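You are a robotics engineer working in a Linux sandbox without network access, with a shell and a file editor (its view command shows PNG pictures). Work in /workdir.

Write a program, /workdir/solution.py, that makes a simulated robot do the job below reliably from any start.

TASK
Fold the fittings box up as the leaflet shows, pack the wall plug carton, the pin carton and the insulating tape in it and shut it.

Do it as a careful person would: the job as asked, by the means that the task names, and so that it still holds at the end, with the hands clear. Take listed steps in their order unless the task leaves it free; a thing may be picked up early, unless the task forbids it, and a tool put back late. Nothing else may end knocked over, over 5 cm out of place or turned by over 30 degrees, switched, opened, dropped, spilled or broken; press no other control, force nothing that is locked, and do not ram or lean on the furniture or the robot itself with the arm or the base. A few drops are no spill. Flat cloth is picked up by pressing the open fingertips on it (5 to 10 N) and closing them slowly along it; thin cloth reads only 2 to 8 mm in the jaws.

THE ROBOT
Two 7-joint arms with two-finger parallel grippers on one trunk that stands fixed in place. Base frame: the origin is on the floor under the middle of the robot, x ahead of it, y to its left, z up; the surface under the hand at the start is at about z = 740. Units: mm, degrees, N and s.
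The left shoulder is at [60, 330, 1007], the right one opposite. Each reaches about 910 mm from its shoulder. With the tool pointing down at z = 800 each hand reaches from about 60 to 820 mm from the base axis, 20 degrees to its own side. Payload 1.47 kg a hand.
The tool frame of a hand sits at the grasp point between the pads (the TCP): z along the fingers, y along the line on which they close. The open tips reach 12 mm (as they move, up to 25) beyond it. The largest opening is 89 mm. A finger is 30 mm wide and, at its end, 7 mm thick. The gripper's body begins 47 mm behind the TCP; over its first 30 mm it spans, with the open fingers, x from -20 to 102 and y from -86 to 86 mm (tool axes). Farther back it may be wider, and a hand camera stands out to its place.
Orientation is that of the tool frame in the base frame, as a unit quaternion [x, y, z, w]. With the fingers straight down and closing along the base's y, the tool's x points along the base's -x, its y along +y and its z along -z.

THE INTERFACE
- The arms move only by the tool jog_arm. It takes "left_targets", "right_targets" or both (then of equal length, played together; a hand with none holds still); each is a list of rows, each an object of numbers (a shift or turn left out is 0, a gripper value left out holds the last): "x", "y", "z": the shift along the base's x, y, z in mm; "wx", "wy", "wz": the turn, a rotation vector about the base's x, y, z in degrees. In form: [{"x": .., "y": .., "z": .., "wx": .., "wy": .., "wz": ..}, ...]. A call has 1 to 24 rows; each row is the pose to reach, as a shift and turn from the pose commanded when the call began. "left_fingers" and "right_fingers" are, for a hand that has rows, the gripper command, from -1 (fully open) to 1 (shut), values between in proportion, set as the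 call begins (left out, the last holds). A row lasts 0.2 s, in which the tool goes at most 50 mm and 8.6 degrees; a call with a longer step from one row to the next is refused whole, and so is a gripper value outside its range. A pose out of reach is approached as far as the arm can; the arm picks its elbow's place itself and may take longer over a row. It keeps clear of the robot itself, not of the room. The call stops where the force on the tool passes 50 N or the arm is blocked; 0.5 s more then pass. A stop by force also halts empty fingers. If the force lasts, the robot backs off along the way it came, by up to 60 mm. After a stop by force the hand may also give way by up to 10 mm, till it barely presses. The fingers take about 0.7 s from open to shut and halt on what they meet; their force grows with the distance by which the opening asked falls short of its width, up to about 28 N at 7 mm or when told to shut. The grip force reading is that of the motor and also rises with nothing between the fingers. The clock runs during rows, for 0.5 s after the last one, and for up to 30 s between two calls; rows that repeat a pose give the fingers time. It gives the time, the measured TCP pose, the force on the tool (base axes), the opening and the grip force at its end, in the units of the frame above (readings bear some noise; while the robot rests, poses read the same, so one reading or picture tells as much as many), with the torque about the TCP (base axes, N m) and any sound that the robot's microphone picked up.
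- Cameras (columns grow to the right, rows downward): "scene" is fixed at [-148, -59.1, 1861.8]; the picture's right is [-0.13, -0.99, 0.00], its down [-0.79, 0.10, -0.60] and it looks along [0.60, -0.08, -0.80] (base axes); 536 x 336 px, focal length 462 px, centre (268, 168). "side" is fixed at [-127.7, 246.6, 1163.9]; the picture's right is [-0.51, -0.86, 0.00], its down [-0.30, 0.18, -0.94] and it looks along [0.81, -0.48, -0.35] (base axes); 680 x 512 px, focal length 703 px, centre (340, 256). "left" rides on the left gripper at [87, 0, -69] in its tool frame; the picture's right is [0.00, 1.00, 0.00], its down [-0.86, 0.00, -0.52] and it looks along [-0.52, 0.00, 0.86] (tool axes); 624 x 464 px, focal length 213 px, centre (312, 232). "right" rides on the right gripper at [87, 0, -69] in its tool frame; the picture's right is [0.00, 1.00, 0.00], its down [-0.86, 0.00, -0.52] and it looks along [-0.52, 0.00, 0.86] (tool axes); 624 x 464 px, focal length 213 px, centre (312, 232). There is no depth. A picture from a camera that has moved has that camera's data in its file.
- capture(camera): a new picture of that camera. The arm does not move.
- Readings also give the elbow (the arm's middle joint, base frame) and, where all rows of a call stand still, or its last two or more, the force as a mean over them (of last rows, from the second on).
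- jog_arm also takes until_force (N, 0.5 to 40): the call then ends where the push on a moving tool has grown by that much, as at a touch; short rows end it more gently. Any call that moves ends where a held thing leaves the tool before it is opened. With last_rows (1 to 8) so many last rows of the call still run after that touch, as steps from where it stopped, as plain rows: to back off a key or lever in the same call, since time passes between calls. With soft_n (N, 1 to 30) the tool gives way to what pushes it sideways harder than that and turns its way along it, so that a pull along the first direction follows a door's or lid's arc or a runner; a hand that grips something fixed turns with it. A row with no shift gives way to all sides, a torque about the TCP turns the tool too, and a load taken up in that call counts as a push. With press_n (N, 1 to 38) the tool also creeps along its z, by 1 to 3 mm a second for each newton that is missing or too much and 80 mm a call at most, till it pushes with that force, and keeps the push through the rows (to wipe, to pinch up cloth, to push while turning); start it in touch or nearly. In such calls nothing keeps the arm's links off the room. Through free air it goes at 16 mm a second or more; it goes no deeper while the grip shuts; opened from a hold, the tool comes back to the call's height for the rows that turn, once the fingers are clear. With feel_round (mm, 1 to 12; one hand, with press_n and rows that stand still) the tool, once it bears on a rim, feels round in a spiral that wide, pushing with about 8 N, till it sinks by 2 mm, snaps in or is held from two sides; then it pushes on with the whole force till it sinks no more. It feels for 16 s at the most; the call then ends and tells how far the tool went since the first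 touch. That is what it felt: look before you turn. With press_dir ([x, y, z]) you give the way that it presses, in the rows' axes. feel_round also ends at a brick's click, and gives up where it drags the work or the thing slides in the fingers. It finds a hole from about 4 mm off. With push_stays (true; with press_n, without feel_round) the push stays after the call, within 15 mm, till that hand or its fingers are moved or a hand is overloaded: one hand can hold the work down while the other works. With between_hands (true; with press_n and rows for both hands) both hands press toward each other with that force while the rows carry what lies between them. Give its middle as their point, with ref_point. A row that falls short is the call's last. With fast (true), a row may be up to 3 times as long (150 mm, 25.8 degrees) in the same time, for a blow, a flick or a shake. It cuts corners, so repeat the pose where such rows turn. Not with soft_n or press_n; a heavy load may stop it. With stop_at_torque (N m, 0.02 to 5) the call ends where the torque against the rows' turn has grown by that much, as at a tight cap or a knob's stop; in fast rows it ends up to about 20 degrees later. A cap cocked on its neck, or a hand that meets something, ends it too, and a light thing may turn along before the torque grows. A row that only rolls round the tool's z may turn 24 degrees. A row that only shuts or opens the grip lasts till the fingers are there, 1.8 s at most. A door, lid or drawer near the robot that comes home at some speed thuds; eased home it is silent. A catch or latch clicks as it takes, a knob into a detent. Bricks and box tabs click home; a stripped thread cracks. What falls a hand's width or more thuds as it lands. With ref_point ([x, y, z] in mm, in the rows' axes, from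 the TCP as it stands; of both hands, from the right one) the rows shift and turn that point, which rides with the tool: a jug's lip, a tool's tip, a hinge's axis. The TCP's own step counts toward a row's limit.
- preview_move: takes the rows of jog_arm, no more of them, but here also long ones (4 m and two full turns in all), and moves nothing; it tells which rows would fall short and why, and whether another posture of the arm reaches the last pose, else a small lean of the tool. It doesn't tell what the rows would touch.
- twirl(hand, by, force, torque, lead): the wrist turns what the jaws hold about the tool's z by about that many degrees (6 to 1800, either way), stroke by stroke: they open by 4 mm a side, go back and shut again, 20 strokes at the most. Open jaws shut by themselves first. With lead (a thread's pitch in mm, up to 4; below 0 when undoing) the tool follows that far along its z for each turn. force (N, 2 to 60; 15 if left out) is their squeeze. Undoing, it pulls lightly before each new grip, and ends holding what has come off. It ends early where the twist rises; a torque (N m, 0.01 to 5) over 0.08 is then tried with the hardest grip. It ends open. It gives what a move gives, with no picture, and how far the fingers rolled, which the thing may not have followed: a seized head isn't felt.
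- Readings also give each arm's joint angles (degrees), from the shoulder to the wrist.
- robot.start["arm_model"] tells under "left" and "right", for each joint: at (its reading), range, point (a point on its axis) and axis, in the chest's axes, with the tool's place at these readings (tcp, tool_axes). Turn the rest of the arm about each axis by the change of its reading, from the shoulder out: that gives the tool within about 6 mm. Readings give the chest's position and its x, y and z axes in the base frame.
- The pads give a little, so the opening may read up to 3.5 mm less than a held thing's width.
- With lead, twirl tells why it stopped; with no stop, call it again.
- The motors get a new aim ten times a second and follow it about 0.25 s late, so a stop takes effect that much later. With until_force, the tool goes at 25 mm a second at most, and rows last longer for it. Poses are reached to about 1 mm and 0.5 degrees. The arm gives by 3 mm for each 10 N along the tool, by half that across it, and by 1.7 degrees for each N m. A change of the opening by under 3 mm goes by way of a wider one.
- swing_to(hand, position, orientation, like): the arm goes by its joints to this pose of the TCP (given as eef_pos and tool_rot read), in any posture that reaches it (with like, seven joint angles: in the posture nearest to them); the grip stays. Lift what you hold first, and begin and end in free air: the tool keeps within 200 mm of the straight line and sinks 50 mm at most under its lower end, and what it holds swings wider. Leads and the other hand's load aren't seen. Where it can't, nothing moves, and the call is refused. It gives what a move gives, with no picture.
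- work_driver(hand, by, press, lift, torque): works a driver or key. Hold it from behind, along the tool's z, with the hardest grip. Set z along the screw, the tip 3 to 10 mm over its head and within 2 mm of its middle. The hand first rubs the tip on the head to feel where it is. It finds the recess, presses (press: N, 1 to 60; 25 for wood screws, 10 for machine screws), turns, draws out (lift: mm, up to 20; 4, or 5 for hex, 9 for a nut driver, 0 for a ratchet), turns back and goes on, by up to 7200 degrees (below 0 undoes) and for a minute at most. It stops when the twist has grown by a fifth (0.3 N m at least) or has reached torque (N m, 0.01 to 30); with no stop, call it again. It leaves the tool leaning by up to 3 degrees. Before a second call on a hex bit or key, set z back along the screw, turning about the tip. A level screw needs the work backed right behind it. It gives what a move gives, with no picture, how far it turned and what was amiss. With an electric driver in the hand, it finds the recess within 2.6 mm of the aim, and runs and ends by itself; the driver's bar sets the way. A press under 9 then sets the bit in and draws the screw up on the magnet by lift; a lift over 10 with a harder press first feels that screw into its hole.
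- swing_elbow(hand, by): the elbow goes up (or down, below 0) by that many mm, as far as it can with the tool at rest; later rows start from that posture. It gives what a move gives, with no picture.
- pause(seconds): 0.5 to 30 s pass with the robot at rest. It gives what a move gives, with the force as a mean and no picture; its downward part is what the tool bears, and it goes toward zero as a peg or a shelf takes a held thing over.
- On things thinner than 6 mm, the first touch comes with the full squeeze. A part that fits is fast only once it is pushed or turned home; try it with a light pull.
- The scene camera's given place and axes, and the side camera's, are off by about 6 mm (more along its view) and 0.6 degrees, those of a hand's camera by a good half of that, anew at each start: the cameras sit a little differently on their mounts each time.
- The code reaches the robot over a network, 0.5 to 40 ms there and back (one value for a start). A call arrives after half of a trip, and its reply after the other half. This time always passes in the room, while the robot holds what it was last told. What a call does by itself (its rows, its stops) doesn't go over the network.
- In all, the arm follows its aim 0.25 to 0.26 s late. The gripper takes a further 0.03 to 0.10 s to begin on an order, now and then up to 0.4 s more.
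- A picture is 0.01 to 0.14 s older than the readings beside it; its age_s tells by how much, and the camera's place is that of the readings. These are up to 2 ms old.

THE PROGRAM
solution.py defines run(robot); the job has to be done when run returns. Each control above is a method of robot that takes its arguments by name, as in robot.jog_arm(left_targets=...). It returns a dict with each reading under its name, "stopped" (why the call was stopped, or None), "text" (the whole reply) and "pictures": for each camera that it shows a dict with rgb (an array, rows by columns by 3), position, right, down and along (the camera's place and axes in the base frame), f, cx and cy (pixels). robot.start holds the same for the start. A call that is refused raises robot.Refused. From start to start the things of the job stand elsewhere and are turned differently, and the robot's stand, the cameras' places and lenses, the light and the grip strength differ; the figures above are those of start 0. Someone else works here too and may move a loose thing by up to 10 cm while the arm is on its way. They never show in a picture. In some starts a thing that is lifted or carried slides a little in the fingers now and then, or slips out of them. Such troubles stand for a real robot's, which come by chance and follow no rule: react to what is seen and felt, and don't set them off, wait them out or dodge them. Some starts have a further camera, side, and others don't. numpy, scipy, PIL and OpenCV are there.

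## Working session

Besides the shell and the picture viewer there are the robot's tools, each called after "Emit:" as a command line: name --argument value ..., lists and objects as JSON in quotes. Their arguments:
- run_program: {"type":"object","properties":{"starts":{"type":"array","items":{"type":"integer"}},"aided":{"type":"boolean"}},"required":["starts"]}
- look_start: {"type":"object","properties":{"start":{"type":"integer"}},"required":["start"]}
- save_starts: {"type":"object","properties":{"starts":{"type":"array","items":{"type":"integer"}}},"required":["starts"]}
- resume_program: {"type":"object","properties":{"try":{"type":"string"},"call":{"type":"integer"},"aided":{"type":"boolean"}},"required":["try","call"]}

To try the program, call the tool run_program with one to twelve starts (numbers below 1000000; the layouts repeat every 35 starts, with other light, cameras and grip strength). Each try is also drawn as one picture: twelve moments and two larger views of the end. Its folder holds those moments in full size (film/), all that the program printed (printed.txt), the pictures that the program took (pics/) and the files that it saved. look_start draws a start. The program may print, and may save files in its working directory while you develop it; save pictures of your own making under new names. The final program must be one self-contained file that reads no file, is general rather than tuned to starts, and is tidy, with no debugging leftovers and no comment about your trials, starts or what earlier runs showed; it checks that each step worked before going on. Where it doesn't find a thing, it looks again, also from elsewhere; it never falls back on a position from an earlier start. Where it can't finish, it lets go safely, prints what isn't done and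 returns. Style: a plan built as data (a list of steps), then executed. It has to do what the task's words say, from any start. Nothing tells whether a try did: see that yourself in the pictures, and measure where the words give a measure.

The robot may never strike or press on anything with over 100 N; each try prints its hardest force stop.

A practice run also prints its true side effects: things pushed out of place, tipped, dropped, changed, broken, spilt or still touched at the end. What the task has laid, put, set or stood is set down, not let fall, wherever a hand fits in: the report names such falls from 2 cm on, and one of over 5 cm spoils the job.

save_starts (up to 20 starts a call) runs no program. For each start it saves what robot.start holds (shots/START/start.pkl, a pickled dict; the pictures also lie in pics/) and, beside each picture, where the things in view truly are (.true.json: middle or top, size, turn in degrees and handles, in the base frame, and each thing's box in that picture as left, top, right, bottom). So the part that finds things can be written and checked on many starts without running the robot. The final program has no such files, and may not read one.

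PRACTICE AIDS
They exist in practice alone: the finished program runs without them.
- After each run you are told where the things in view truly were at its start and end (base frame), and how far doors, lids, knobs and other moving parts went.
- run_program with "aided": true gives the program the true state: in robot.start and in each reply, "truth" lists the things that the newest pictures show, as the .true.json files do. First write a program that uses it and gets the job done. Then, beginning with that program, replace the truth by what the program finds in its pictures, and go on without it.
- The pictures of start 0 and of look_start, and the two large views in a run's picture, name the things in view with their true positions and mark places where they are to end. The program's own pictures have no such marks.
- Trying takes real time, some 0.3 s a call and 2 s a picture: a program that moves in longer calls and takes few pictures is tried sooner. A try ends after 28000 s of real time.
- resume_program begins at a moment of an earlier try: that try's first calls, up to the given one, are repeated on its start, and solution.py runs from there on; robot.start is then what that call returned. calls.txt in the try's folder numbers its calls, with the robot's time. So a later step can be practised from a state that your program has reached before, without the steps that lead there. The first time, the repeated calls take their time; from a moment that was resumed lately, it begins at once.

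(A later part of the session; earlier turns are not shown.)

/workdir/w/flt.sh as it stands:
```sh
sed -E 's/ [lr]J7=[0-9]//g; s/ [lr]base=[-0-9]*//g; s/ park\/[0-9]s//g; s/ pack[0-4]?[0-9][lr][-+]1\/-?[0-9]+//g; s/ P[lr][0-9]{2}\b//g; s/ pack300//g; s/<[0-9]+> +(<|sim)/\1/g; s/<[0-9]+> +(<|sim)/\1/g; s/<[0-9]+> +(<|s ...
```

Emit:
run_program --starts '[83,118,153]' --aided true

```text
start 83: the program ran to its end; ended at 596 s after 338 calls; force stops 0; side effects: none; picture: runs/062_start83/film.png
truly, at the start (base frame, mm): fittings box middle [556.0, 262.0, 741.0], turned 5.0 degrees; wall plug carton middle [333.0, 290.0, 750.0], turned 35.0 degrees; fittings box inside top [556.0, 266.0, 742.0], turned 5.0 degrees; pin carton middle [873.0, 481.0, 748.0], turned -61.0 degrees; insulating tape middle [311.0, 379.0, 748.0], turned 33.0 degrees; fittings box left front ear middle [464.0, 181.0, 741.0], turned to -0.0 degrees (shut 90.0, open 0.0); fittings box left inner wall middle [394.0, 248.0, 741.0], turned to -0.0 degrees (shut 90.0, open 0.0); fittings box left wall top middle [421.0, 250.0, 741.0], turned to -0.0 degrees (shut 90.0, open 0.0); fittings box left outer wall middle [450.0, 253.0, 741.0], turned to -0.0 degrees (shut 90.0, open 0.0); fittings box front wall middle [563.0, 188.0, 741.0], turned to -0.0 degrees (shut 90.0, open 0.0); fittings box left back ear middle [451.0, 326.0, 741.0], turned to 0.0 degrees (shut 90.0, open 0.0); fittings box right front ear middle [661.0, 198.0, 741.0], turned to -0.0 degrees (shut 90.0, open 0.0); fittings box left lid wing middle [452.0, 402.0, 741.0], turned to 0.0 degrees (shut 90.0, open 0.0)
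truly, at the end (base frame, mm): fittings box middle [398.0, 202.0, 741.0], turned -112.0 degrees; wall plug carton middle [407.0, 229.0, 751.0], turned 158.0 degrees; fittings box inside top [402.0, 200.0, 742.0], turned -112.0 degrees; pin carton middle [394.0, 170.0, 750.0], turned 157.0 degrees; insulating tape middle [412.0, 218.0, 768.0], turned 13.0 degrees; fittings box left wall top middle [428.0, 275.0, 793.0], turned to 95.5 degrees (shut 90.0, open 0.0); fittings box left front ear middle [400.0, 286.0, 767.0], turned to 89.4 degrees (shut 90.0, open 0.0); fittings box left lid wing middle [424.0, 267.0, 772.0], turned to 95.9 degrees (shut 90.0, open 0.0); fittings box left outer wall middle [428.0, 277.0, 767.0], turned to 89.5 degrees (shut 90.0, open 0.0); fittings box left inner wall middle [426.0, 272.0, 767.0], turned to 83.6 degrees (shut 90.0, open 0.0); fittings box left back ear middle [453.0, 265.0, 765.0], turned to 89.4 degrees (shut 90.0, open 0.0); fittings box lid middle [398.0, 202.0, 791.0], turned to 91.0 degrees (shut 90.0, open 0.0); fittings box front wall middle [351.0, 221.0, 767.0], turned to 85.7 degrees (shut 90.0, open 0.0); fittings box tuck flap middle [355.0, 219.0, 766.0], turned to 88.4 degrees (shut 90.0, open 0.0); fittings box back wall middle [443.0, 184.0, 767.0], turned to 91.5 degrees (shut 90.0, open 0.0); box leaflet middle [608.0, 608.0, 873.0], turned -1.0 degrees
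truly, parts that move: fittings box left front ear turns from 90 (shut) to 0 (open) degrees: -0 at the start, -0 to 163.9 on the way, 89.4 at the end; fittings box left inner wall turns from 90 (shut) to 0 (open) degrees: -0 at the start, -0 to 106 on the way, 83.6 at the end; fittings box left wall top turns from 90 (shut) to 0 (open) degrees: -0 at the start, -0 to 100.4 on the way, 95.5 at the end; fittings box left outer wall turns from 90 (shut) to 0 (open) degrees: -0 at the start, -0.3 to 90.8 on the way, 89.5 at the end; fittings box front wall turns from 90 (shut) to 0 (open) degrees: -0 at the start, -1.2 to 90.2 on the way, 85.7 at the end; fittings box left back ear turns from 90 (shut) to 0 (open) degrees: 0 at the start, 0 to 164.5 on the way, 89.4 at the end; fittings box right front ear turns from 90 (shut) to 0 (open) degrees: -0 at the start, -0 to 163.2 on the way, 89.4 at the end; fittings box left lid wing turns from 90 (shut) to 0 (open) degrees: 0 at the start, -1.5 to 165.8 on the way, 95.9 at the end
END BW=92 FW=86 LLG=96 L=91 RLG=95? TF=88 | [-1  0  1] -0 tilt 0

start 118: the program ran to its end; ended at 603 s after 345 calls; force stops 1, the hardest at 50 N; side effects: none; picture: runs/062_start118/film.png
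truly, at the start (base frame, mm): fittings box middle [556.0, 262.0, 741.0], turned 5.0 degrees; wall plug carton middle [333.0, 290.0, 750.0], turned 35.0 degrees; fittings box inside top [556.0, 266.0, 742.0], turned 5.0 degrees; pin carton middle [873.0, 481.0, 748.0], turned -61.0 degrees; insulating tape middle [311.0, 380.0, 748.0], turned 34.0 degrees; fittings box left front ear middle [464.0, 181.0, 741.0], turned to -0.0 degrees (shut 90.0, open 0.0); fittings box front wall middle [563.0, 188.0, 741.0], turned to -0.0 degrees (shut 90.0, open 0.0); box leaflet middle [608.0, 608.0, 873.0], turned -1.0 degrees; fittings box left lid wing middle [452.0, 403.0, 741.0], turned to 0.0 degrees (shut 90.0, open 0.0); fittings box left outer wall middle [449.0, 253.0, 741.0], turned to -0.0 degrees (shut 90.0, open 0.0); fittings box left wall top middle [421.0, 250.0, 741.0], turned to -0.0 degrees (shut 90.0, open 0.0); fittings box left inner wall middle [394.0, 248.0, 741.0], turned to -0.0 degrees (shut 90.0, open 0.0); fittings box tuck flap middle [537.0, 479.0, 741.0], turned to -0.0 degrees (shut 90.0, open 0.0); fittings box lid middle [543.0, 409.0, 741.0], turned to -0.0 degrees (shut 90.0, open 0.0); fittings box left back ear middle [451.0, 326.0, 741.0], turned to 0.0 degrees (shut 90.0, open 0.0); fittings box right front ear middle [661.0, 198.0, 741.0], turned to -0.0 degrees (shut 90.0, open 0.0)
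truly, at the end (base frame, mm): fittings box middle [396.0, 200.0, 741.0], turned -110.0 degrees; wall plug carton middle [405.0, 229.0, 751.0], turned -20.0 degrees; fittings box inside top [400.0, 198.0, 742.0], turned -110.0 degrees; pin carton middle [384.0, 173.0, 750.0], turned -19.0 degrees; insulating tape middle [410.0, 219.0, 768.0], turned -51.0 degrees; fittings box left wall top middle [423.0, 274.0, 793.0], turned to 93.2 degrees (shut 90.0, open 0.0); fittings box left front ear middle [394.0, 284.0, 767.0], turned to 89.3 degrees (shut 90.0, open 0.0); fittings box left outer wall middle [423.0, 276.0, 767.0], turned to 89.5 degrees (shut 90.0, open 0.0); fittings box left lid wing middle [422.0, 266.0, 772.0], turned to 93.5 degrees (shut 90.0, open 0.0); fittings box left inner wall middle [422.0, 271.0, 767.0], turned to 86.0 degrees (shut 90.0, open 0.0); fittings box left back ear middle [449.0, 264.0, 766.0], turned to 89.4 degrees (shut 90.0, open 0.0); fittings box lid middle [398.0, 199.0, 791.0], turned to 93.4 degrees (shut 90.0, open 0.0); fittings box front wall middle [348.0, 217.0, 766.0], turned to 83.8 degrees (shut 90.0, open 0.0); fittings box tuck flap middle [353.0, 215.0, 766.0], turned to 85.7 degrees (shut 90.0, open 0.0); fittings box back wall middle [442.0, 183.0, 767.0], turned to 89.1 degrees (shut 90.0, open 0.0); box leaflet middle [608.0, 608.0, 873.0], turned -1.0 degrees
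truly, parts that move: fittings box left front ear turns from 90 (shut) to 0 (open) degrees: -0 at the start, -0 to 163.1 on the way, 89.3 at the end; fittings box front wall turns from 90 (shut) to 0 (open) degrees: -0 at the start, -1.1 to 89.7 on the way, 83.8 at the end; fittings box left lid wing turns from 90 (shut) to 0 (open) degrees: 0 at the start, -1.9 to 161.4 on the way, 93.5 at the end; fittings box left outer wall turns from 90 (shut) to 0 (open) degrees: -0 at the start, -0.1 to 92.8 on the way, 89.5 at the end; fittings box left wall top turns from 90 (shut) to 0 (open) degrees: -0 at the start, -0 to 95.2 on the way, 93.2 at the end; fittings box left inner wall turns from 90 (shut) to 0 (open) degrees: -0 at the start, -0 to 106.3 on the way, 86 at the end; fittings box tuck flap turns from 90 (shut) to 0 (open) degrees: -0 at the start, -0 to 110.4 on the way, 85.7 at the end; fittings box lid turns from 90 (shut) to 0 (open) degrees: -0 at the start, -14.4 to 93.5 on the way, 93.4 at the end
END BW=89 FW=84 LLG=94 L=93 RLG=95? TF=86 | [10 -4  1] -0 tilt 0

start 153: the program ran to its end; ended at 588 s after 338 calls; force stops 0; side effects: none; picture: runs/062_start153/film.png
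truly, at the start (base frame, mm): fittings box middle [556.0, 262.0, 741.0], turned 5.0 degrees; wall plug carton middle [333.0, 290.0, 750.0], turned 35.0 degrees; fittings box inside top [556.0, 266.0, 742.0], turned 5.0 degrees; pin carton middle [873.0, 481.0, 748.0], turned -61.0 degrees; insulating tape middle [311.0, 379.0, 748.0], turned 33.0 degrees; fittings box left lid wing middle [452.0, 402.0, 741.0], turned to 0.0 degrees (shut 90.0, open 0.0); fittings box left front ear middle [464.0, 181.0, 741.0], turned to -0.0 degrees (shut 90.0, open 0.0); fittings box tuck flap middle [537.0, 479.0, 741.0], turned to -0.0 degrees (shut 90.0, open 0.0); box leaflet middle [608.0, 608.0, 873.0], turned -1.0 degrees; fittings box front wall middle [563.0, 188.0, 741.0], turned to -0.0 degrees (shut 90.0, open 0.0); fittings box lid middle [543.0, 409.0, 741.0], turned to -0.0 degrees (shut 90.0, open 0.0); fittings box left back ear middle [451.0, 326.0, 741.0], turned to 0.0 degrees (shut 90.0, open 0.0); fittings box left outer wall middle [450.0, 253.0, 741.0], turned to -0.0 degrees (shut 90.0, open 0.0); fittings box left wall top middle [421.0, 250.0, 741.0], turned to -0.0 degrees (shut 90.0, open 0.0); fittings box left inner wall middle [394.0, 248.0, 741.0], turned to -0.0 degrees (shut 90.0, open 0.0); fittings box back wall middle [550.0, 336.0, 741.0], turned to -0.0 degrees (shut 90.0, open 0.0)
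truly, at the end (base frame, mm): fittings box middle [400.0, 201.0, 741.0], turned -113.0 degrees; wall plug carton middle [411.0, 228.0, 751.0], turned -23.0 degrees; fittings box inside top [404.0, 199.0, 742.0], turned -113.0 degrees; pin carton middle [388.0, 172.0, 750.0], turned -23.0 degrees; insulating tape middle [414.0, 218.0, 768.0], turned 87.0 degrees; fittings box left wall top middle [432.0, 273.0, 793.0], turned to 95.4 degrees (shut 90.0, open 0.0); fittings box left front ear middle [404.0, 285.0, 767.0], turned to 89.4 degrees (shut 90.0, open 0.0); fittings box left lid wing middle [428.0, 266.0, 772.0], turned to 93.6 degrees (shut 90.0, open 0.0); fittings box left outer wall middle [432.0, 275.0, 767.0], turned to 89.5 degrees (shut 90.0, open 0.0); fittings box left inner wall middle [430.0, 270.0, 767.0], turned to 83.8 degrees (shut 90.0, open 0.0); fittings box left back ear middle [456.0, 262.0, 765.0], turned to 89.4 degrees (shut 90.0, open 0.0); fittings box lid middle [400.0, 201.0, 791.0], turned to 91.0 degrees (shut 90.0, open 0.0); fittings box front wall middle [354.0, 221.0, 766.0], turned to 84.8 degrees (shut 90.0, open 0.0); fittings box tuck flap middle [357.0, 219.0, 766.0], turned to 88.4 degrees (shut 90.0, open 0.0); fittings box back wall middle [444.0, 182.0, 767.0], turned to 91.5 degrees (shut 90.0, open 0.0); box leaflet middle [608.0, 608.0, 873.0], turned -1.0 degrees
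truly, parts that move: fittings box left lid wing turns from 90 (shut) to 0 (open) degrees: 0 at the start, -0.9 to 161.9 on the way, 93.6 at the end; fittings box left front ear turns from 90 (shut) to 0 (open) degrees: -0 at the start, -0 to 163.3 on the way, 89.4 at the end; fittings box tuck flap turns from 90 (shut) to 0 (open) degrees: -0 at the start, -0 to 116.8 on the way, 88.4 at the end; fittings box front wall turns from 90 (shut) to 0 (open) degrees: -0 at the start, -1.1 to 89.8 on the way, 84.8 at the end; fittings box lid turns from 90 (shut) to 0 (open) degrees: -0 at the start, -10.5 to 91 on the way, 91 at the end; fittings box left back ear turns from 90 (shut) to 0 (open) degrees: 0 at the start, 0 to 158.2 on the way, 89.4 at the end; fittings box left outer wall turns from 90 (shut) to 0 (open) degrees: -0 at the start, -0.8 to 91 on the way, 89.5 at the end; fittings box left wall top turns from 90 (shut) to 0 (open) degrees: -0 at the start, -0 to 99.9 on the way, 95.4 at the end
END BW=92 FW=85 LLG=94 L=91 RLG=95? TF=88 | [-1  0  1] 0 tilt 0
```

```bash
cd /workdir; python3 w/an.py 062 | cut -c1-900; sed -n '/== 8/,/== 15/p;/== 19/,$p' runs/062_start118/log.txt | cut -c1-220; sh w/flt.sh < w/cache/all.txt | cut -c1-330
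```

```text
062_start118: <3> [36] stopped: stopped in row 2 (left hand): the force on the tool passed its limit at 50 N (the readings 88.8 0.1 | <9> Pl155 | <13> Pl189 | <13> swing wanted [ 32. -66. -90. 153. -20. 55. -181.] got [ 33 -79 -91 151 -34 61 -170] | <19> Pr154 | <21> see[342] f0.81 mv -10.5,4.5,0.5 ERR 10,-4,-0 | 1957
062_start153: <3> swing wanted [ -1. 3. 1. 111. -0. 66. -85.] got [ 11 3 -12 110 1 66 -86] | <9> Pl156 | <13> Pl211 | <19> Pr150 | 2183
062_start83: <9> Pl148 | <16> shift [248] pin seen 7 true -2 dz -2 tilt 2 | <16> set_down [253] [112. 37.] True pin [-7.8 2.7] 0 z10 t0 | <19> Pr158 | 2159
== 8 fold the left ears in [96] t=190 real=297 BW=73 FW=90 | [-2 -1  1] 0 tilt 0
   see [100] found 0.80 moved [-3.7 -1.8] 0.3 fw 88 bw 74 lid -1 : BW=73 FW=90 | [2 0 1] -0 tilt 0
   see [111] found 0.76 moved [ 1.7 -0. ] -0.6 fw 85 bw 81 lid 0 : BW=81 FW=90 LBE=93? LFE=94 | [1 1 1] 0 tilt 0
   folded left back ear True 7.3 -0.3 95
   folded left front ear True 7.6 1.8 95
== 9 hold the walls by the left ears [111] t=222 real=363 BW=81 FW=90 LBE=93? LFE=94 | [1 1 1] 0 tilt 0
   see [116] found 0.86 moved [0.2 3.1] 0.7 fw 91 bw 79 lid 1 : BW=78 FW=90 LBE=93? LFE=94 | [ 1 -1  1] -1 tilt 0
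   posture left [ 65. -38. -54. 166. -95.  49. -70.] cost 155
== 10 fold the right ears in [125] t=245 real=415 BW=92 FW=88 LBE=90 LFE=90 L=-14 | [ 1 -6  2] 0 tilt 1
   see [130] found 0.85 moved [ 1.5 -5.7] 0.7 fw 90 bw 88 lid -10 : BW=92 FW=88 LBE=90 LFE=90 L=-14 | [-1  0  2] -0 tilt 1
   see [140] found 0.87 moved [-1.  -0.3] -0.1 fw 89 bw 86 lid -7 : BW=91 FW=87 LBE=90 LFE=90 L=-13 RBE=100? RFE=91? | [0 0 1] -0 tilt 1
   folded right back ear True 7.8 -1.2 100
   folded right front ear True 8.1 0.3 95
== 11 roll the right wall [140] t=274 real=478 BW=91 FW=87 LBE=90 LFE=90 L=-13 RBE=100? RFE=91? | [0 0 1] -0 tilt 1
   posture right [ 54.  47. -50.  93.  82.  94. 136.] cost 102
   see [145] found 0.85 moved [-0.2  0.2] 0.1 fw 87 bw 86 lid -7 : BW=91 FW=87 LBE=90 LFE=90 L=-13 RBE=100? RFE=91? | [1 0 1] -0 tilt 1
   [161] heard: click
== 12 hold the right wall [162] t=297 real=527 BW=90? FW=86? LBE=90 LFE=90 L=-13? RBE=89 RFE=89 RIW=87 ROW=90 RWT=92 | [1 0 1] -0 tilt 0
== 13 roll the left wall [167] t=303 real=541 BW=86 FW=86 LBE=90? LFE=90? RBE=89 RFE=89 RIW=88 ROW=90 RWT=93 | [ 0 -1  1] -0 tilt 0
   posture left [  32.  -66.  -90.  153.  -20.   55. -181.] cost 189
   swing wanted [  32.  -66.  -90.  153.  -20.   55. -181.] got [  33  -79  -91  151  -34   61 -170]
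   see [172] found 0.64 moved [ 0.4 -1.1] 0.3 fw 85 bw 86 lid -2 : BW=86 FW=85 LBE=90? LFE=90? RBE=89 RFE=89 RIW=88 ROW=90 RWT=93 | [0 0 1] 0 tilt 0
   [188] heard: click
== 14 set the tray down [189] t=326 real=595 BW=86? FW=85? | [0 0 1] -1 tilt 0
   see [195] found 0.90 moved [-0.6  0.6] -0.5 fw 84 bw 85 lid -1 : BW=85? FW=84? | [-1  0  1] -0 tilt 0
   posture right [  75.   41.  -39.   75.   26.   72. -170.] cost 96
   see [206] found 0.90 moved [1.2 0.3] 0.2 fw 84 bw 85 lid -1 : BW=85? FW=84? | [-1 -1  1] -0 tilt 0
== 15 pack the wall plug carton [206] t=350 real=627 BW=85? FW=84? | [-1 -1  1] -0 tilt 0
== 19 fold the left wing in [304] t=516 real=795 BW=85? FW=84? RLG=95 | [1 0 1] 0 tilt 0
   posture right [  11.   54.   79.   68.  -53.   95. -171.] cost 154
   see [311] found 0.87 moved [ 1.5 -1.3] 0.3 fw 86 bw 83 lid 3 : BW=85 FW=84? RLG=95 | [-1  1  1] 0 tilt 0
   see [320] found 0.88 moved [0.7 4.5] 0.7 fw 84 bw 85 lid 5 : BW=85 FW=84? LLG=94 L=5 RLG=95 | [-1  0  1] -1 tilt 0
   folded left wing True 7.8 2.2 95
== 20 fold the tuck [320] t=546 real=829 BW=85 FW=84? LLG=94 L=5 RLG=95 | [-1  0  1] -1 tilt 0
== 21 shut the lid [331] t=572 real=868 BW=85 FW=84? LLG=94 RLG=95 TF=61 | [ 0 -1  1] 0 tilt 0
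   posture right [  19.   53.   69.   61.  -48.   93. -176.] cost 112
   see [342] found 0.81 moved [-10.5   4.5] 0.5 fw 81 bw 91 lid 89 : BW=89 FW=84? LLG=94 L=93 RLG=95 TF=86? | [10 -4  1] -0 tilt 0
   fullest 1957 0
== 22 take the hands away [342] t=593 real=891 BW=89 FW=84? LLG=94 L=93 RLG=95 TF=86? | [10 -4  1] -0 tilt 0
END BW=89 FW=84 LLG=94 L=93 RLG=95? TF=86 | [10 -4  1] -0 tilt 0 real=898
#0 E 457,-110,-74 W 457,-110,-74 C 442,-95,-74 e440 [14, 24, 9] <2> park/11s [pin r55 w60 606,245>265,285] <4> [wal l0 w44 96,297>65,385] park/40s [ins l0 w52 149,203>45,465] sim 416 cpu 108
#1 E 473,-78,-74 W 473,-78,-74 C 488,-78,-74 e360 [21, 12, 10] <4> park/17s [ins l0 w52 115,277>85,345] park/17s [wal l0 w44 96,162>185,285] <9> Pl103 <15> edge16 <16> park/42s [pin r66 w36 581,254>505,105] edge22 edge22 <17> edge16 sim 411 cpu 116
#2 E 535,25,-91 W 535,25,-91 C 535,-5,-87 e280 [49, 25, 161] <4> [ins l25 w52 69,195>45,225] <5> Pr165 <10> Pr117 <15> [wal l42 w70 133,312>145,125] <16> park/12s [pin r25 w36 585,317>605,205] sim 410 cpu 60
#3 E 535,25,-91 W 535,25,-91 C 535,-5,-87 e360 [54, 25, 161] <3> lMISS=-4 lreach=1 <4> [ins l0 w52 167,145>105,125] <5> Pr164 <10> Pr139 <11> Pr110 <15> [wal l25 w70 109,294>185,205] <16> pack146r+1/24 park/10s [pin r25 w36 631,238>645,85] sim 410 cpu 54
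#4 E 472,-95,-74 W 472,-95,-74 C 472,-65,-74 e360 [20, 14, 11] <4> park/11s [wal l0 w44 88,300>65,385] park/11s [ins l0 w52 81,200>185,325] <9> Pl100 <16> park/19s [pin r66 w36 572,352>485,165] sim 414 cpu 64
#5 E 472,-80,-74 W 472,-80,-74 C 472,-50,-74 e340 [21, 15, 12] <2> park/17s [pin r42 w36 498,268>525,125] park/10s [ins l0 w52 100,155>85,365] <4> park/14s [wal l0 w44 86,271>205,305] <9> Pl101 sim 416 cpu 65
#7 E 473,-93,-74 W 473,-93,-74 C 473,-78,-74 e340 [20, 21, 12] <2> [wal l0 w44 161,298>65,365] [ins l0 w52 38,208>165,345] <16> park/10s [pin r42 w60 558,297>485,165] sim 416 cpu 41
#6 E 472,-95,-74 W 472,-95,-74 C 487,-80,-74 e320 [20, 12, 11] <4> park/13s [ins l0 w52 67,172>165,305] <9> Pl103 <16> park/15s [pin r66 w60 606,184>525,85] sim 400 cpu 44
#9 E 472,-95,-70 W 472,-95,-70 C 472,-65,-70 e320 [18, 16, 10] <16> park/10s [pin r55 w60 624,195>525,85] <17> edge-0 sim 385 cpu 27
#8 E 472,-94,-74 W 472,-94,-74 C 472,-64,-74 e400 [20, 15, 10] <2> [pin r66 w36 553,317>565,125] <4> [wal l0 w44 182,296>205,325] [ins l0 w52 56,270>65,365] <9> Pl103 sim 409 cpu 36
#11 E 458,-109,-74 W 458,-109,-74 C 458,-109,-74 e280 [15, 14, 11] <4> park/11s [wal l0 w44 122,329>185,325] park/11s [ins l0 w52 92,228>65,385] <9> Pl100 <15> edge16 <16> park/10s [pin r66 w36 631,254>525,145] <17> edge16 sim 413 cpu 50
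#10 E 472,-80,-74 W 472,-80,-74 C 487,-65,-74 e400 [21, 11, 9] <4> park/31s [ins l0 w52 64,245>85,365] park/20s [wal l0 w44 162,218>185,285] <15> pack72r+1/-73 <16> park/13s [pin r55 w60 647,174>545,85] <17> edge4 sim 416 cpu 81
#12 E 457,-110,-74 W 457,-110,-74 C 442,-110,-70 e320 [14, 15, 7] <4> park/11s [wal l0 w44 67,290>225,305] [ins l0 w52 68,74>45,405] <16> park/16s [pin r42 w60 552,279>485,185] sim 416 cpu 65
#13 E 362,205,-130 W 430,225,-62 C 388,205,-112 e300 [93, 61, 20] <2> park/12s [wal l0 w44 69,146>65,385] <4> park/18s [ins l25 w52 47,235>385,305] <9> Pl151 <13> Pl137 <14> Pr133 <16> park/11s [pin l55 w60 609,335>485,265] pack54l-1/43 lreach=5 <19> Pr151 <21> upper=67 sim 426 cpu 69
#14 E 472,-95,-70 W 472,-95,-70 C 442,-110,-70 e340 [18, 17, 11] <4> park/11s [ins l0 w52 96,312>45,405] [wal l0 w44 68,96>245,305] <16> [pin r66 w36 621,330>525,165] sim 413 cpu 61
#16 E 473,-108,-74 W 473,-108,-74 C 473,-78,-74 e340 [19, 14, 11] <4> [wal l0 w44 89,243>165,325] <9> Pl102 <16> park/13s [pin r42 w60 587,340>505,165] sim 400 cpu 36
#15 E 457,-79,-70 W 457,-79,-70 C 442,-94,-70 e380 [15, 30, 12] <2> [wal l0 w44 162,267>205,325] <4> [ins l0 w52 52,340>45,405] <16> park/10s [pin r42 w60 606,243>525,165] sim 416 cpu 70
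#18 E 472,-108,-74 W 472,-108,-74 C 457,-78,-74 e320 [19, 9, 11] <4> park/14s [ins l0 w52 79,231>205,325] <16> park/12s [pin r55 w36 579,327>505,165] edge17 edge17 sim 397 cpu 44
#17 E 487,-65,-74 W 487,-65,-74 C 487,-35,-74 e360 [21, 9, 9] <4> [ins l0 w52 107,273>65,345] [wal r25 w44 53,106>185,305] <9> Pl100 <16> park/18s [pin r42 w60 560,210>485,105] pack54r+1/64 edge13 edge13 sim 420 cpu 45
#19 E 457,-109,-74 W 457,-109,-74 C 457,-109,-74 e320 [14, 14, 10] <4> park/15s [ins l0 w52 77,332>85,365] park/15s [wal l0 w44 87,216>205,285] <9> Pl100 <16> park/10s [pin r55 w36 629,235>525,145] <17> edge16 sim 414 cpu 60
#20 E 535,25,-91 W 535,25,-91 C 535,-20,-87 e220 [53, 18, 165] <2> [wal l55 w44 133,292>485,185] park/104s [ins l25 w52 52,183>65,245] <5> Pr168 <10> Pr110 sim 400 cpu 137
#21 E 535,25,-91 W 535,25,-91 C 535,-5,-87 e300 [53, 25, 163] <2> [ins l25 w52 126,159>45,225] <3> rreach=7 <5> Pr166 <10> Pr113 <15> pack95l-1/-41 park/14s [wal l25 w70 111,267>125,125] <16> park/34s [pin r25 w60 608,254>565,205] sim 418 cpu 89
#22 E 472,-95,-74 W 472,-95,-74 C 472,-80,-70 e400 [20, 17, 9] <4> park/10s [wal l0 w44 117,248>65,345] [ins l0 w52 137,136>185,305] <9> Pl103 <16> park/16s [pin r42 w60 542,251>505,125] edge22 edge22 sim 415 cpu 52
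#23 E 457,-95,-74 W 457,-95,-74 C 457,-65,-74 e320 [22, 9, 14] <2> [wal l42 w44 150,339>45,465] <9> Pl104 <16> park/23s [pin r42 w36 527,327>485,185] sim 400 cpu 48
#24 E 457,-108,-74 W 457,-108,-74 C 442,-93,-74 e360 [14, 21, 10] <4> [ins l0 w52 64,356>65,385] park/12s [wal r0 w44 98,86>525,125] <9> Pl100 <16> park/10s [pin r42 w36 593,217>525,145] sim 420 cpu 58
#25 E 457,-109,-74 W 457,-109,-74 C 457,-109,-74 e400 [14, 15, 9] <2> park/10s [pin r42 w36 534,235>585,125] <4> park/12s [ins l0 w52 147,148>65,385] <15> pack84l-1/-28 park/13s [wal l25 w70 241,301>105,305] edge19 <17> edge19 sim 410 cpu 56
#27 E 472,-95,-74 W 472,-95,-74 C 472,-80,-74 e320 [20, 21, 12] <4> park/10s [wal l0 w44 119,269>205,305] <16> park/10s [pin r66 w36 582,308>505,125] edge21 edge21 sim 398 cpu 38
#26 E 457,-110,-74 W 457,-110,-74 C 472,-125,-74 e380 [14, 16, 8] <2> [pin r66 w60 510,267>525,265] <15> pack98r+1/-45 park/18s <16> park/12s [pin r66 w60 525,265>465,125] <21> rdq=-63 sim 405 cpu 56
#28 E 472,-95,-74 W 472,-95,-74 C 472,-65,-74 e340 [20, 11, 12] <4> park/12s [ins l0 w52 69,247>205,325] <15> pack178l-1/-88 park/10s [wal l0 w44 89,400>85,345] <16> park/12s [pin r25 w36 526,248>485,145] sim 416 cpu 50
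#29 E 472,-94,-74 W 472,-94,-74 C 472,-64,-70 e320 [20, 16, 12] <2> [wal l0 w44 94,179>65,365] <4> park/12s [ins l0 w52 132,298>205,305] <16> park/13s [pin r55 w36 595,289>505,145] sim 415 cpu 52
#31 E 488,-49,-74 W 488,-49,-74 C 488,-19,-74 e360 [22, 10, 10] <4> park/13s [ins l0 w52 67,260>185,305] <9> Pl100 <16> park/13s [pin r42 w60 629,128>505,85] edge20 edge20 sim 399 cpu 43
#30 E 457,-109,-74 W 457,-109,-74 C 457,-109,-70 e320 [14, 20, 10] <2> park/18s [ins l25 w52 152,230>205,305] <4> park/14s [wal r66 w70 56,116>485,125] <9> Pl100 <16> park/11s [pin r66 w36 617,243>525,125] <21> rdq=-48 sim 420 cpu 67
#32 E 472,-94,-74 W 472,-94,-74 C 472,-79,-70 e340 [20, 18, 11] <4> [wal l0 w44 111,291>45,325] park/10s [ins l0 w52 106,202>205,305] <9> Pl100 <16> park/14s [pin r42 w36 638,231>545,105] edge21 edge21 sim 412 cpu 51
#33 E 457,-109,-74 W 457,-109,-74 C 457,-109,-74 e340 [14, 15, 10] <2> park/14s [ins l55 w52 111,72>65,385] <4> park/12s [wal l0 w44 130,303>185,305] <9> Pl100 <15> edge21 <16> pack52r+1/5 <17> edge21 sim 399 cpu 46
```

```bash
cd /workdir; cat w/mk.sh; wc -l w/p1.py w/p2.py w/p3.py w/p4.py solution.py; cat w/cache/all.txt | tail -50
```

```text
#!/bin/bash
# mk.sh final | mk.sh [LAST [RUN FIRST]]
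cd /workdir
cat w/p1.py w/p2.py w/p3.py w/p4.py > solution.py
if [ "$1" != final ]; then
L=${1:-$(python3 -c "import solution;print(len(solution.PLAN)-1)")}
if [ -n "$2" ]; then R=$(basename $(ls -d runs/$2* | head -1))
 echo "RESUME, FIRST, LAST, GIVE_UP = '$R', $3, $L, False" >> solution.py; python3 -c "import pickle;print('$R','call',pickle.load(open('runs/$R/state_$3.pkl','rb'))['rig']['n'] if $3 else 0)"
else echo "RESUME, FIRST, LAST, GIVE_UP = None, 0, $L, False" >> solution.py; fi
cat w/dev2.py >> solution.py; fi
python3 -m py_compile solution.py
   165 w/p1.py
   241 w/p2.py
   389 w/p3.py
   947 w/p4.py
  1859 solution.py
  3601 total
#0 E 457,-110,-74 W 457,-110,-74 C 442,-95,-74 e440 [14, 24, 9] <2> park/11s [pin r55 w60 606,245>265,285]  <4> park/7s [wal l0 w44 96,297>65,385] park/40s [ins l0 w52 149,203>45,465]  <9> Pl99  <11> rJ7=1 <12> rJ7=1 <14> rJ7=0 <15> pack8l-1/-118  <16> pack33r+1/-71  <17> pack0l-1/1  sim 416 cpu 108
#1 E 473,-78,-74 W 473,-78,-74 C 488,-78,-74 e360 [21, 12, 10] <4> park/17s [ins l0 w52 115,277>85,345] park/17s [wal l0 w44 96,162>185,285]  <9> Pl103  <11> rJ7=2 <12> rJ7=3 <14> rJ7=3 <15> pack39l-1/37 edge16  <16> pack300 park/42s [pin r66 w36 581,254>505,105] pack29r+1/-7 edge22 edge22  <17> pack18l-1/-23 edge16  sim 411 cpu 116
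#2 E 535,25,-91 W 535,25,-91 C 535,-5,-87 e280 [49, 25, 161] <4> park/6s [ins l25 w52 69,195>45,225]  <5> Pr165 lbase=-33 rbase=-4 <6> rbase=-9 <7> rbase=1 lbase=-33 <9> Pl80  <10> Pr117  <13> lJ7=5 <15> pack300 park/6s [wal l42 w70 133,312>145,125] pack2l-1/-24  <16> pack300 park/12s [pin r25 w36 585,317>605,205] pack6r+1/45  <17> pack9l-1/-33  sim 410 cpu 60
#3 E 535,25,-91 W 535,25,-91 C 535,-5,-87 e360 [54, 25, 161] <3> lMISS=-4 lreach=1 <4> park/9s [ins l0 w52 167,145>105,125]  <5> Pr164 lbase=-33 rbase=-4 <6> rbase=-9 <7> rbase=1 lbase=-33 <9> Pl81  <10> Pr139  <11> Pr110  <13> lJ7=5 <15> pack300 park/4s [wal l25 w70 109,294>185,205] pack3l-1/-24  <16> pack146r+1/24 park/10s [pin r25 w36 631,238>645,85] pack2r+1/22  <17> pack2l-1/-21  sim 410 cpu 54
#4 E 472,-95,-74 W 472,-95,-74 C 472,-65,-74 e360 [20, 14, 11] <4> park/11s [wal l0 w44 88,300>65,385] park/11s [ins l0 w52 81,200>185,325]  <9> Pl100  <11> rJ7=2 <12> rJ7=3 <14> rJ7=2 <15> pack1l-1/-18  <16> pack300 park/19s [pin r66 w36 572,352>485,165] pack29r+1/-54  <17> pack6l-1/-55  sim 414 cpu 64
#5 E 472,-80,-74 W 472,-80,-74 C 472,-50,-74 e340 [21, 15, 12] <2> park/17s [pin r42 w36 498,268>525,125] park/10s [ins l0 w52 100,155>85,365]  <4> park/14s [wal l0 w44 86,271>205,305]  <9> Pl101  <11> rJ7=3 <12> rJ7=3 <14> rJ7=0 <15> pack19l-1/-54  <16> pack23r+1/1  <17> pack2l-1/1  sim 416 cpu 65
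#7 E 473,-93,-74 W 473,-93,-74 C 473,-78,-74 e340 [20, 21, 12] <2> park/6s [wal l0 w44 161,298>65,365] park/5s [ins l0 w52 38,208>165,345]  <9> Pl96  <11> rJ7=3 <12> rJ7=4 <14> rJ7=0 <15> pack2l-1/-37  <16> pack300 park/10s [pin r42 w60 558,297>485,165] pack39r+1/59  <17> pack0l-1/-1  sim 416 cpu 41
#6 E 472,-95,-74 W 472,-95,-74 C 487,-80,-74 e320 [20, 12, 11] <4> park/13s [ins l0 w52 67,172>165,305]  <9> Pl103  <11> rJ7=2 <12> rJ7=3 <14> rJ7=2 <15> pack18l-1/-92  <16> pack300 park/15s [pin r66 w60 606,184>525,85] pack32r+1/73  <17> pack24l-1/18  sim 400 cpu 44
#9 E 472,-95,-70 W 472,-95,-70 C 472,-65,-70 e320 [18, 16, 10] <9> Pl80  <11> rJ7=3 <12> rJ7=3 <14> rJ7=1 <15> pack10l-1/-107  <16> pack300 park/10s [pin r55 w60 624,195>525,85] pack27r+1/78  <17> pack30l-1/-35 edge-0  sim 385 cpu 27
#8 E 472,-94,-74 W 472,-94,-74 C 472,-64,-74 e400 [20, 15, 10] <2> park/5s [pin r66 w36 553,317>565,125]  <4> park/9s [wal l0 w44 182,296>205,325] park/6s [ins l0 w52 56,270>65,365]  <9> Pl103  <11> rJ7=2 <12> rJ7=3 <14> rJ7=1 <15> pack5l-1/20  <16> pack28r+1/-10  <17> pack0l-1/3  sim 409 cpu 36
#11 E 458,-109,-74 W 458,-109,-74 C 458,-109,-74 e280 [15, 14, 11] <4> park/11s [wal l0 w44 122,329>185,325] park/11s [ins l0 w52 92,228>65,385]  <9> Pl100  <11> rJ7=1 <12> rJ7=1 <14> rJ7=1 <15> pack37l-1/-43 edge16  <16> pack300 park/10s [pin r66 w36 631,254>525,145] pack20r+1/-17  <17> pack18l-1/-23 edge16  sim 413 cpu 50
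#10 E 472,-80,-74 W 472,-80,-74 C 487,-65,-74 e400 [21, 11, 9] <4> park/31s [ins l0 w52 64,245>85,365] park/20s [wal l0 w44 162,218>185,285]  <9> Pl99  <11> rJ7=3 <12> rJ7=3 <14> rJ7=2 <15> pack72r+1/-73  <16> pack300 park/13s [pin r55 w60 647,174>545,85] pack42r+1/66  <17> pack38l-1/14 edge4  sim 416 cpu 81
#12 E 457,-110,-74 W 457,-110,-74 C 442,-110,-70 e320 [14, 15, 7] <4> park/11s [wal l0 w44 67,290>225,305] park/6s [ins l0 w52 68,74>45,405]  <9> Pl94  <11> rJ7=1 <12> rJ7=1 <14> rJ7=2 <15> pack17l-1/-60  <16> pack300 park/16s [pin r42 w60 552,279>485,185] pack16r+1/41  <17> pack1l-1/-9  sim 416 cpu 65
#13 E 362,205,-130 W 430,225,-62 C 388,205,-112 e300 [93, 61, 20] <2> park/12s [wal l0 w44 69,146>65,385]  <4> park/18s [ins l25 w52 47,235>385,305]  <5> lbase=-101 <7> lbase=-101 <9> Pl151  <11> Pr83 rJ7=3 <12> rJ7=3 <13> Pl137 rJ7=4 <14> Pr133 rJ7=2 <15> pack15l-1/-2  <16> pack300 park/11s [pin l55 w60 609,335>485,265] pack54l-1/43 lreach=5 <17> pack5l-1/-6  <19> Pr151 rJ7=4 <21> upper=67 rJ7=5 <22> rJ7=5 sim 426 cpu 69
#14 E 472,-95,-70 W 472,-95,-70 C 442,-110,-70 e340 [18, 17, 11] <4> park/11s [ins l0 w52 96,312>45,405] park/5s [wal l0 w44 68,96>245,305]  <9> Pl80  <11> rJ7=3 <12> rJ7=3 <14> rJ7=0 <15> pack17l-1/-40  <16> pack300 park/6s [pin r66 w36 621,330>525,165] pack10r+1/-16  <17> pack0l-1/-3  sim 413 cpu 61
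#16 E 473,-108,-74 W 473,-108,-74 C 473,-78,-74 e340 [19, 14, 11] <4> park/7s [wal l0 w44 89,243>165,325]  <9> Pl102  <11> rJ7=3 <12> rJ7=3 <14> rJ7=0 <15> pack7l-1/-84  <16> pack300 park/13s [pin r42 w60 587,340>505,165] pack46r+1/73  <17> pack1l-1/-14  sim 400 cpu 36
#15 E 457,-79,-70 W 457,-79,-70 C 442,-94,-70 e380 [15, 30, 12] <2> park/7s [wal l0 w44 162,267>205,325]  <4> park/6s [ins l0 w52 52,340>45,405]  <9> Pl78  <11> rJ7=3 <12> rJ7=4 <13> Pl98  <14> rJ7=1 <15> pack6l-1/29  <16> pack300 park/10s [pin r42 w60 606,243>525,165] pack17r+1/58  <17> pack0l-1/-3  sim 416 cpu 70
#18 E 472,-108,-74 W 472,-108,-74 C 457,-78,-74 e320 [19, 9, 11] <4> park/14s [ins l0 w52 79,231>205,325]  <9> Pl99  <11> rJ7=3 <12> rJ7=4 <14> rJ7=0 <15> pack5l-1/14 rJ7=4 <16> pack300 park/12s [pin r55 w36 579,327>505,165] pack43r+1/6 edge17 edge17  <17> pack3l-1/13  sim 397 cpu 44
#17 E 487,-65,-74 W 487,-65,-74 C 487,-35,-74 e360 [21, 9, 9] <4> park/8s [ins l0 w52 107,273>65,345] park/4s [wal r25 w44 53,106>185,305]  <9> Pl100  <11> rJ7=5 <14> rJ7=1 <15> pack8l-1/-55  <16> pack300 park/18s [pin r42 w60 560,210>485,105] pack54r+1/64 edge13 edge13  <17> pack0l-1/-6  sim 420 cpu 45
#19 E 457,-109,-74 W 457,-109,-74 C 457,-109,-74 e320 [14, 14, 10] <4> park/15s [ins l0 w52 77,332>85,365] park/15s [wal l0 w44 87,216>205,285]  <9> Pl100  <11> rJ7=1 <12> rJ7=1 <14> rJ7=1 <15> pack39r+1/-74  <16> pack300 park/10s [pin r55 w36 629,235>525,145] pack20r+1/5  <17> pack15l-1/0 edge16  sim 414 cpu 60
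#20 E 535,25,-91 W 535,25,-91 C 535,-20,-87 e220 [53, 18, 165] <2> park/6s [wal l55 w44 133,292>485,185] park/104s [ins l25 w52 52,183>65,245]  <5> Pr168 rbase=-4 lbase=-8 <6> rbase=-9 <7> rbase=1 lbase=-8 <9> Pl80  <10> Pr110  <13> lJ7=5 <15> pack5r+1/40  <16> pack37r+1/65  <17> pack47l-1/13  sim 400 cpu 137
#21 E 535,25,-91 W 535,25,-91 C 535,-5,-87 e300 [53, 25, 163] <2> park/9s [ins l25 w52 126,159>45,225]  <3> rreach=7 <5> Pr166 rbase=-4 lbase=-20 <6> rbase=-9 <7> rbase=1 lbase=-20 <9> Pl80  <10> Pr113  <13> lJ7=5 <15> pack95l-1/-41 park/14s [wal l25 w70 111,267>125,125] pack3l-1/-37  <16> pack300 park/34s [pin r25 w60 608,254>565,205] pack4r+1/16  <17> pack9l-1/6  sim 418 cpu 89
#22 E 472,-95,-74 W 472,-95,-74 C 472,-80,-70 e400 [20, 17, 9] <4> park/10s [wal l0 w44 117,248>65,345] park/8s [ins l0 w52 137,136>185,305]  <9> Pl103  <11> rJ7=2 <12> rJ7=3 <14> rJ7=4 <15> pack8l-1/-117  <16> pack300 park/16s [pin r42 w60 542,251>505,125] pack29r+1/46 edge22 edge22  <17> pack5l-1/-46  sim 415 cpu 52
#23 E 457,-95,-74 W 457,-95,-74 C 457,-65,-74 e320 [22, 9, 14] <2> park/7s [wal l42 w44 150,339>45,465]  <9> Pl104  <11> rJ7=0 <12> rJ7=0 <14> rJ7=1 <15> pack2l-1/-24 rJ7=1 <16> pack300 park/23s [pin r42 w36 527,327>485,185] pack32r+1/-19  <17> pack2l-1/-22  sim 400 cpu 48
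#24 E 457,-108,-74 W 457,-108,-74 C 442,-93,-74 e360 [14, 21, 10] <4> park/9s [ins l0 w52 64,356>65,385] park/12s [wal r0 w44 98,86>525,125]  <9> Pl100  <11> rJ7=1 <12> rJ7=1 <14> rJ7=0 <15> pack15r+1/36  <16> pack300 park/10s [pin r42 w36 593,217>525,145] Pr91 pack11r+1/-12  <17> pack0l-1/-4  sim 420 cpu 58
#25 E 457,-109,-74 W 457,-109,-74 C 457,-109,-74 e400 [14, 15, 9] <2> park/10s [pin r42 w36 534,235>585,125]  <4> park/12s [ins l0 w52 147,148>65,385]  <9> Pl99  <11> rJ7=1 <12> rJ7=1 <14> rJ7=1 <15> pack84l-1/-28 park/13s [wal l25 w70 241,301>105,305] pack13l-1/18 edge19  <16> pack38r+1/11  <17> pack14l-1/11 edge19  sim 410 cpu 56
#27 E 472,-95,-74 W 472,-95,-74 C 472,-80,-74 e320 [20, 21, 12] <4> park/10s [wal l0 w44 119,269>205,305]  <9> Pl97  <11> rJ7=2 <12> rJ7=3 <14> rJ7=1 <15> pack20l-1/-71  <16> pack300 park/10s [pin r66 w36 582,308>505,125] pack25r+1/-11 edge21 edge21  <17> pack1l-1/-20  sim 398 cpu 38
#26 E 457,-110,-74 W 457,-110,-74 C 472,-125,-74 e380 [14, 16, 8] <2> park/8s [pin r66 w60 510,267>525,265]  <9> Pl99  <11> rJ7=1 <12> rJ7=2 <14> rJ7=3 <15> pack98r+1/-45 park/18s  <16> pack300 park/12s [pin r66 w60 525,265>465,125] pack20r+1/19  <17> pack40r+1/-186  <21> rdq=-63 sim 405 cpu 56
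#28 E 472,-95,-74 W 472,-95,-74 C 472,-65,-74 e340 [20, 11, 12] <4> park/12s [ins l0 w52 69,247>205,325]  <9> Pl97  <11> rJ7=2 <12> rJ7=3 <14> rJ7=2 <15> pack178l-1/-88 park/10s [wal l0 w44 89,400>85,345] pack2l-1/-33  <16> pack300 park/12s [pin r25 w36 526,248>485,145] pack10r+1/12  <17> pack7l-1/-50  sim 416 cpu 50
#29 E 472,-94,-74 W 472,-94,-74 C 472,-64,-70 e320 [20, 16, 12] <2> park/7s [wal l0 w44 94,179>65,365]  <4> park/12s [ins l0 w52 132,298>205,305]  <9> Pl97  <11> rJ7=2 <12> rJ7=3 <14> rJ7=3 <15> pack2l-1/-27  <16> pack300 park/13s [pin r55 w36 595,289>505,145] pack15r+1/3  <17> pack7l-1/29  sim 415 cpu 52
#31 E 488,-49,-74 W 488,-49,-74 C 488,-19,-74 e360 [22, 10, 10] <4> park/13s [ins l0 w52 67,260>185,305]  <9> Pl100  <14> rJ7=1 <15> pack16l-1/-94  <16> pack300 park/13s [pin r42 w60 629,128>505,85] pack29r+1/27 edge20 edge20  <17> pack14l-1/22  sim 399 cpu 43
#30 E 457,-109,-74 W 457,-109,-74 C 457,-109,-70 e320 [14, 20, 10] <2> park/18s [ins l25 w52 152,230>205,305]  <4> park/14s [wal r66 w70 56,116>485,125]  <9> Pl100  <11> rJ7=1 <12> rJ7=1 <14> rJ7=3 <15> pack19r+1/54  <16> pack300 park/11s [pin r66 w36 617,243>525,125] pack26r+1/-29  <17> pack40r+1/-84  <21> rdq=-48 sim 420 cpu 67
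#32 E 472,-94,-74 W 472,-94,-74 C 472,-79,-70 e340 [20, 18, 11] <4> park/8s [wal l0 w44 111,291>45,325] park/10s [ins l0 w52 106,202>205,305]  <9> Pl100  <11> rJ7=2 <12> rJ7=3 <14> rJ7=4 <15> pack1l-1/9  <16> pack300 park/14s [pin r42 w36 638,231>545,105] pack26r+1/-12 edge21 edge21  <17> pack10l-1/37  sim 412 cpu 51
#33 E 457,-109,-74 W 457,-109,-74 C 457,-109,-74 e340 [14, 15, 10] <2> park/14s [ins l55 w52 111,72>65,385]  <4> park/12s [wal l0 w44 130,303>185,305]  <9> Pl100  <11> rJ7=1 <12> rJ7=1 <14> rJ7=1 <15> pack21l-1/34 edge21  <16> pack52r+1/5  <17> pack11l-1/-15 edge21  sim 399 cpu 46
#34 E 457,-110,-74 W 457,-110,-74 C 442,-95,-74 e360 [14, 17, 11] <4> park/42s [ins l0 w52 78,321>245,305] park/6s [wal l25 w44 185,235>65,385]  <9> Pl128  <11> rJ7=1 <12> rJ7=1 <14> rJ7=0 <15> pack0l-1/-5  <16> pack55r+1/16  <17> pack11l-1/35  sim 396 cpu 71
```

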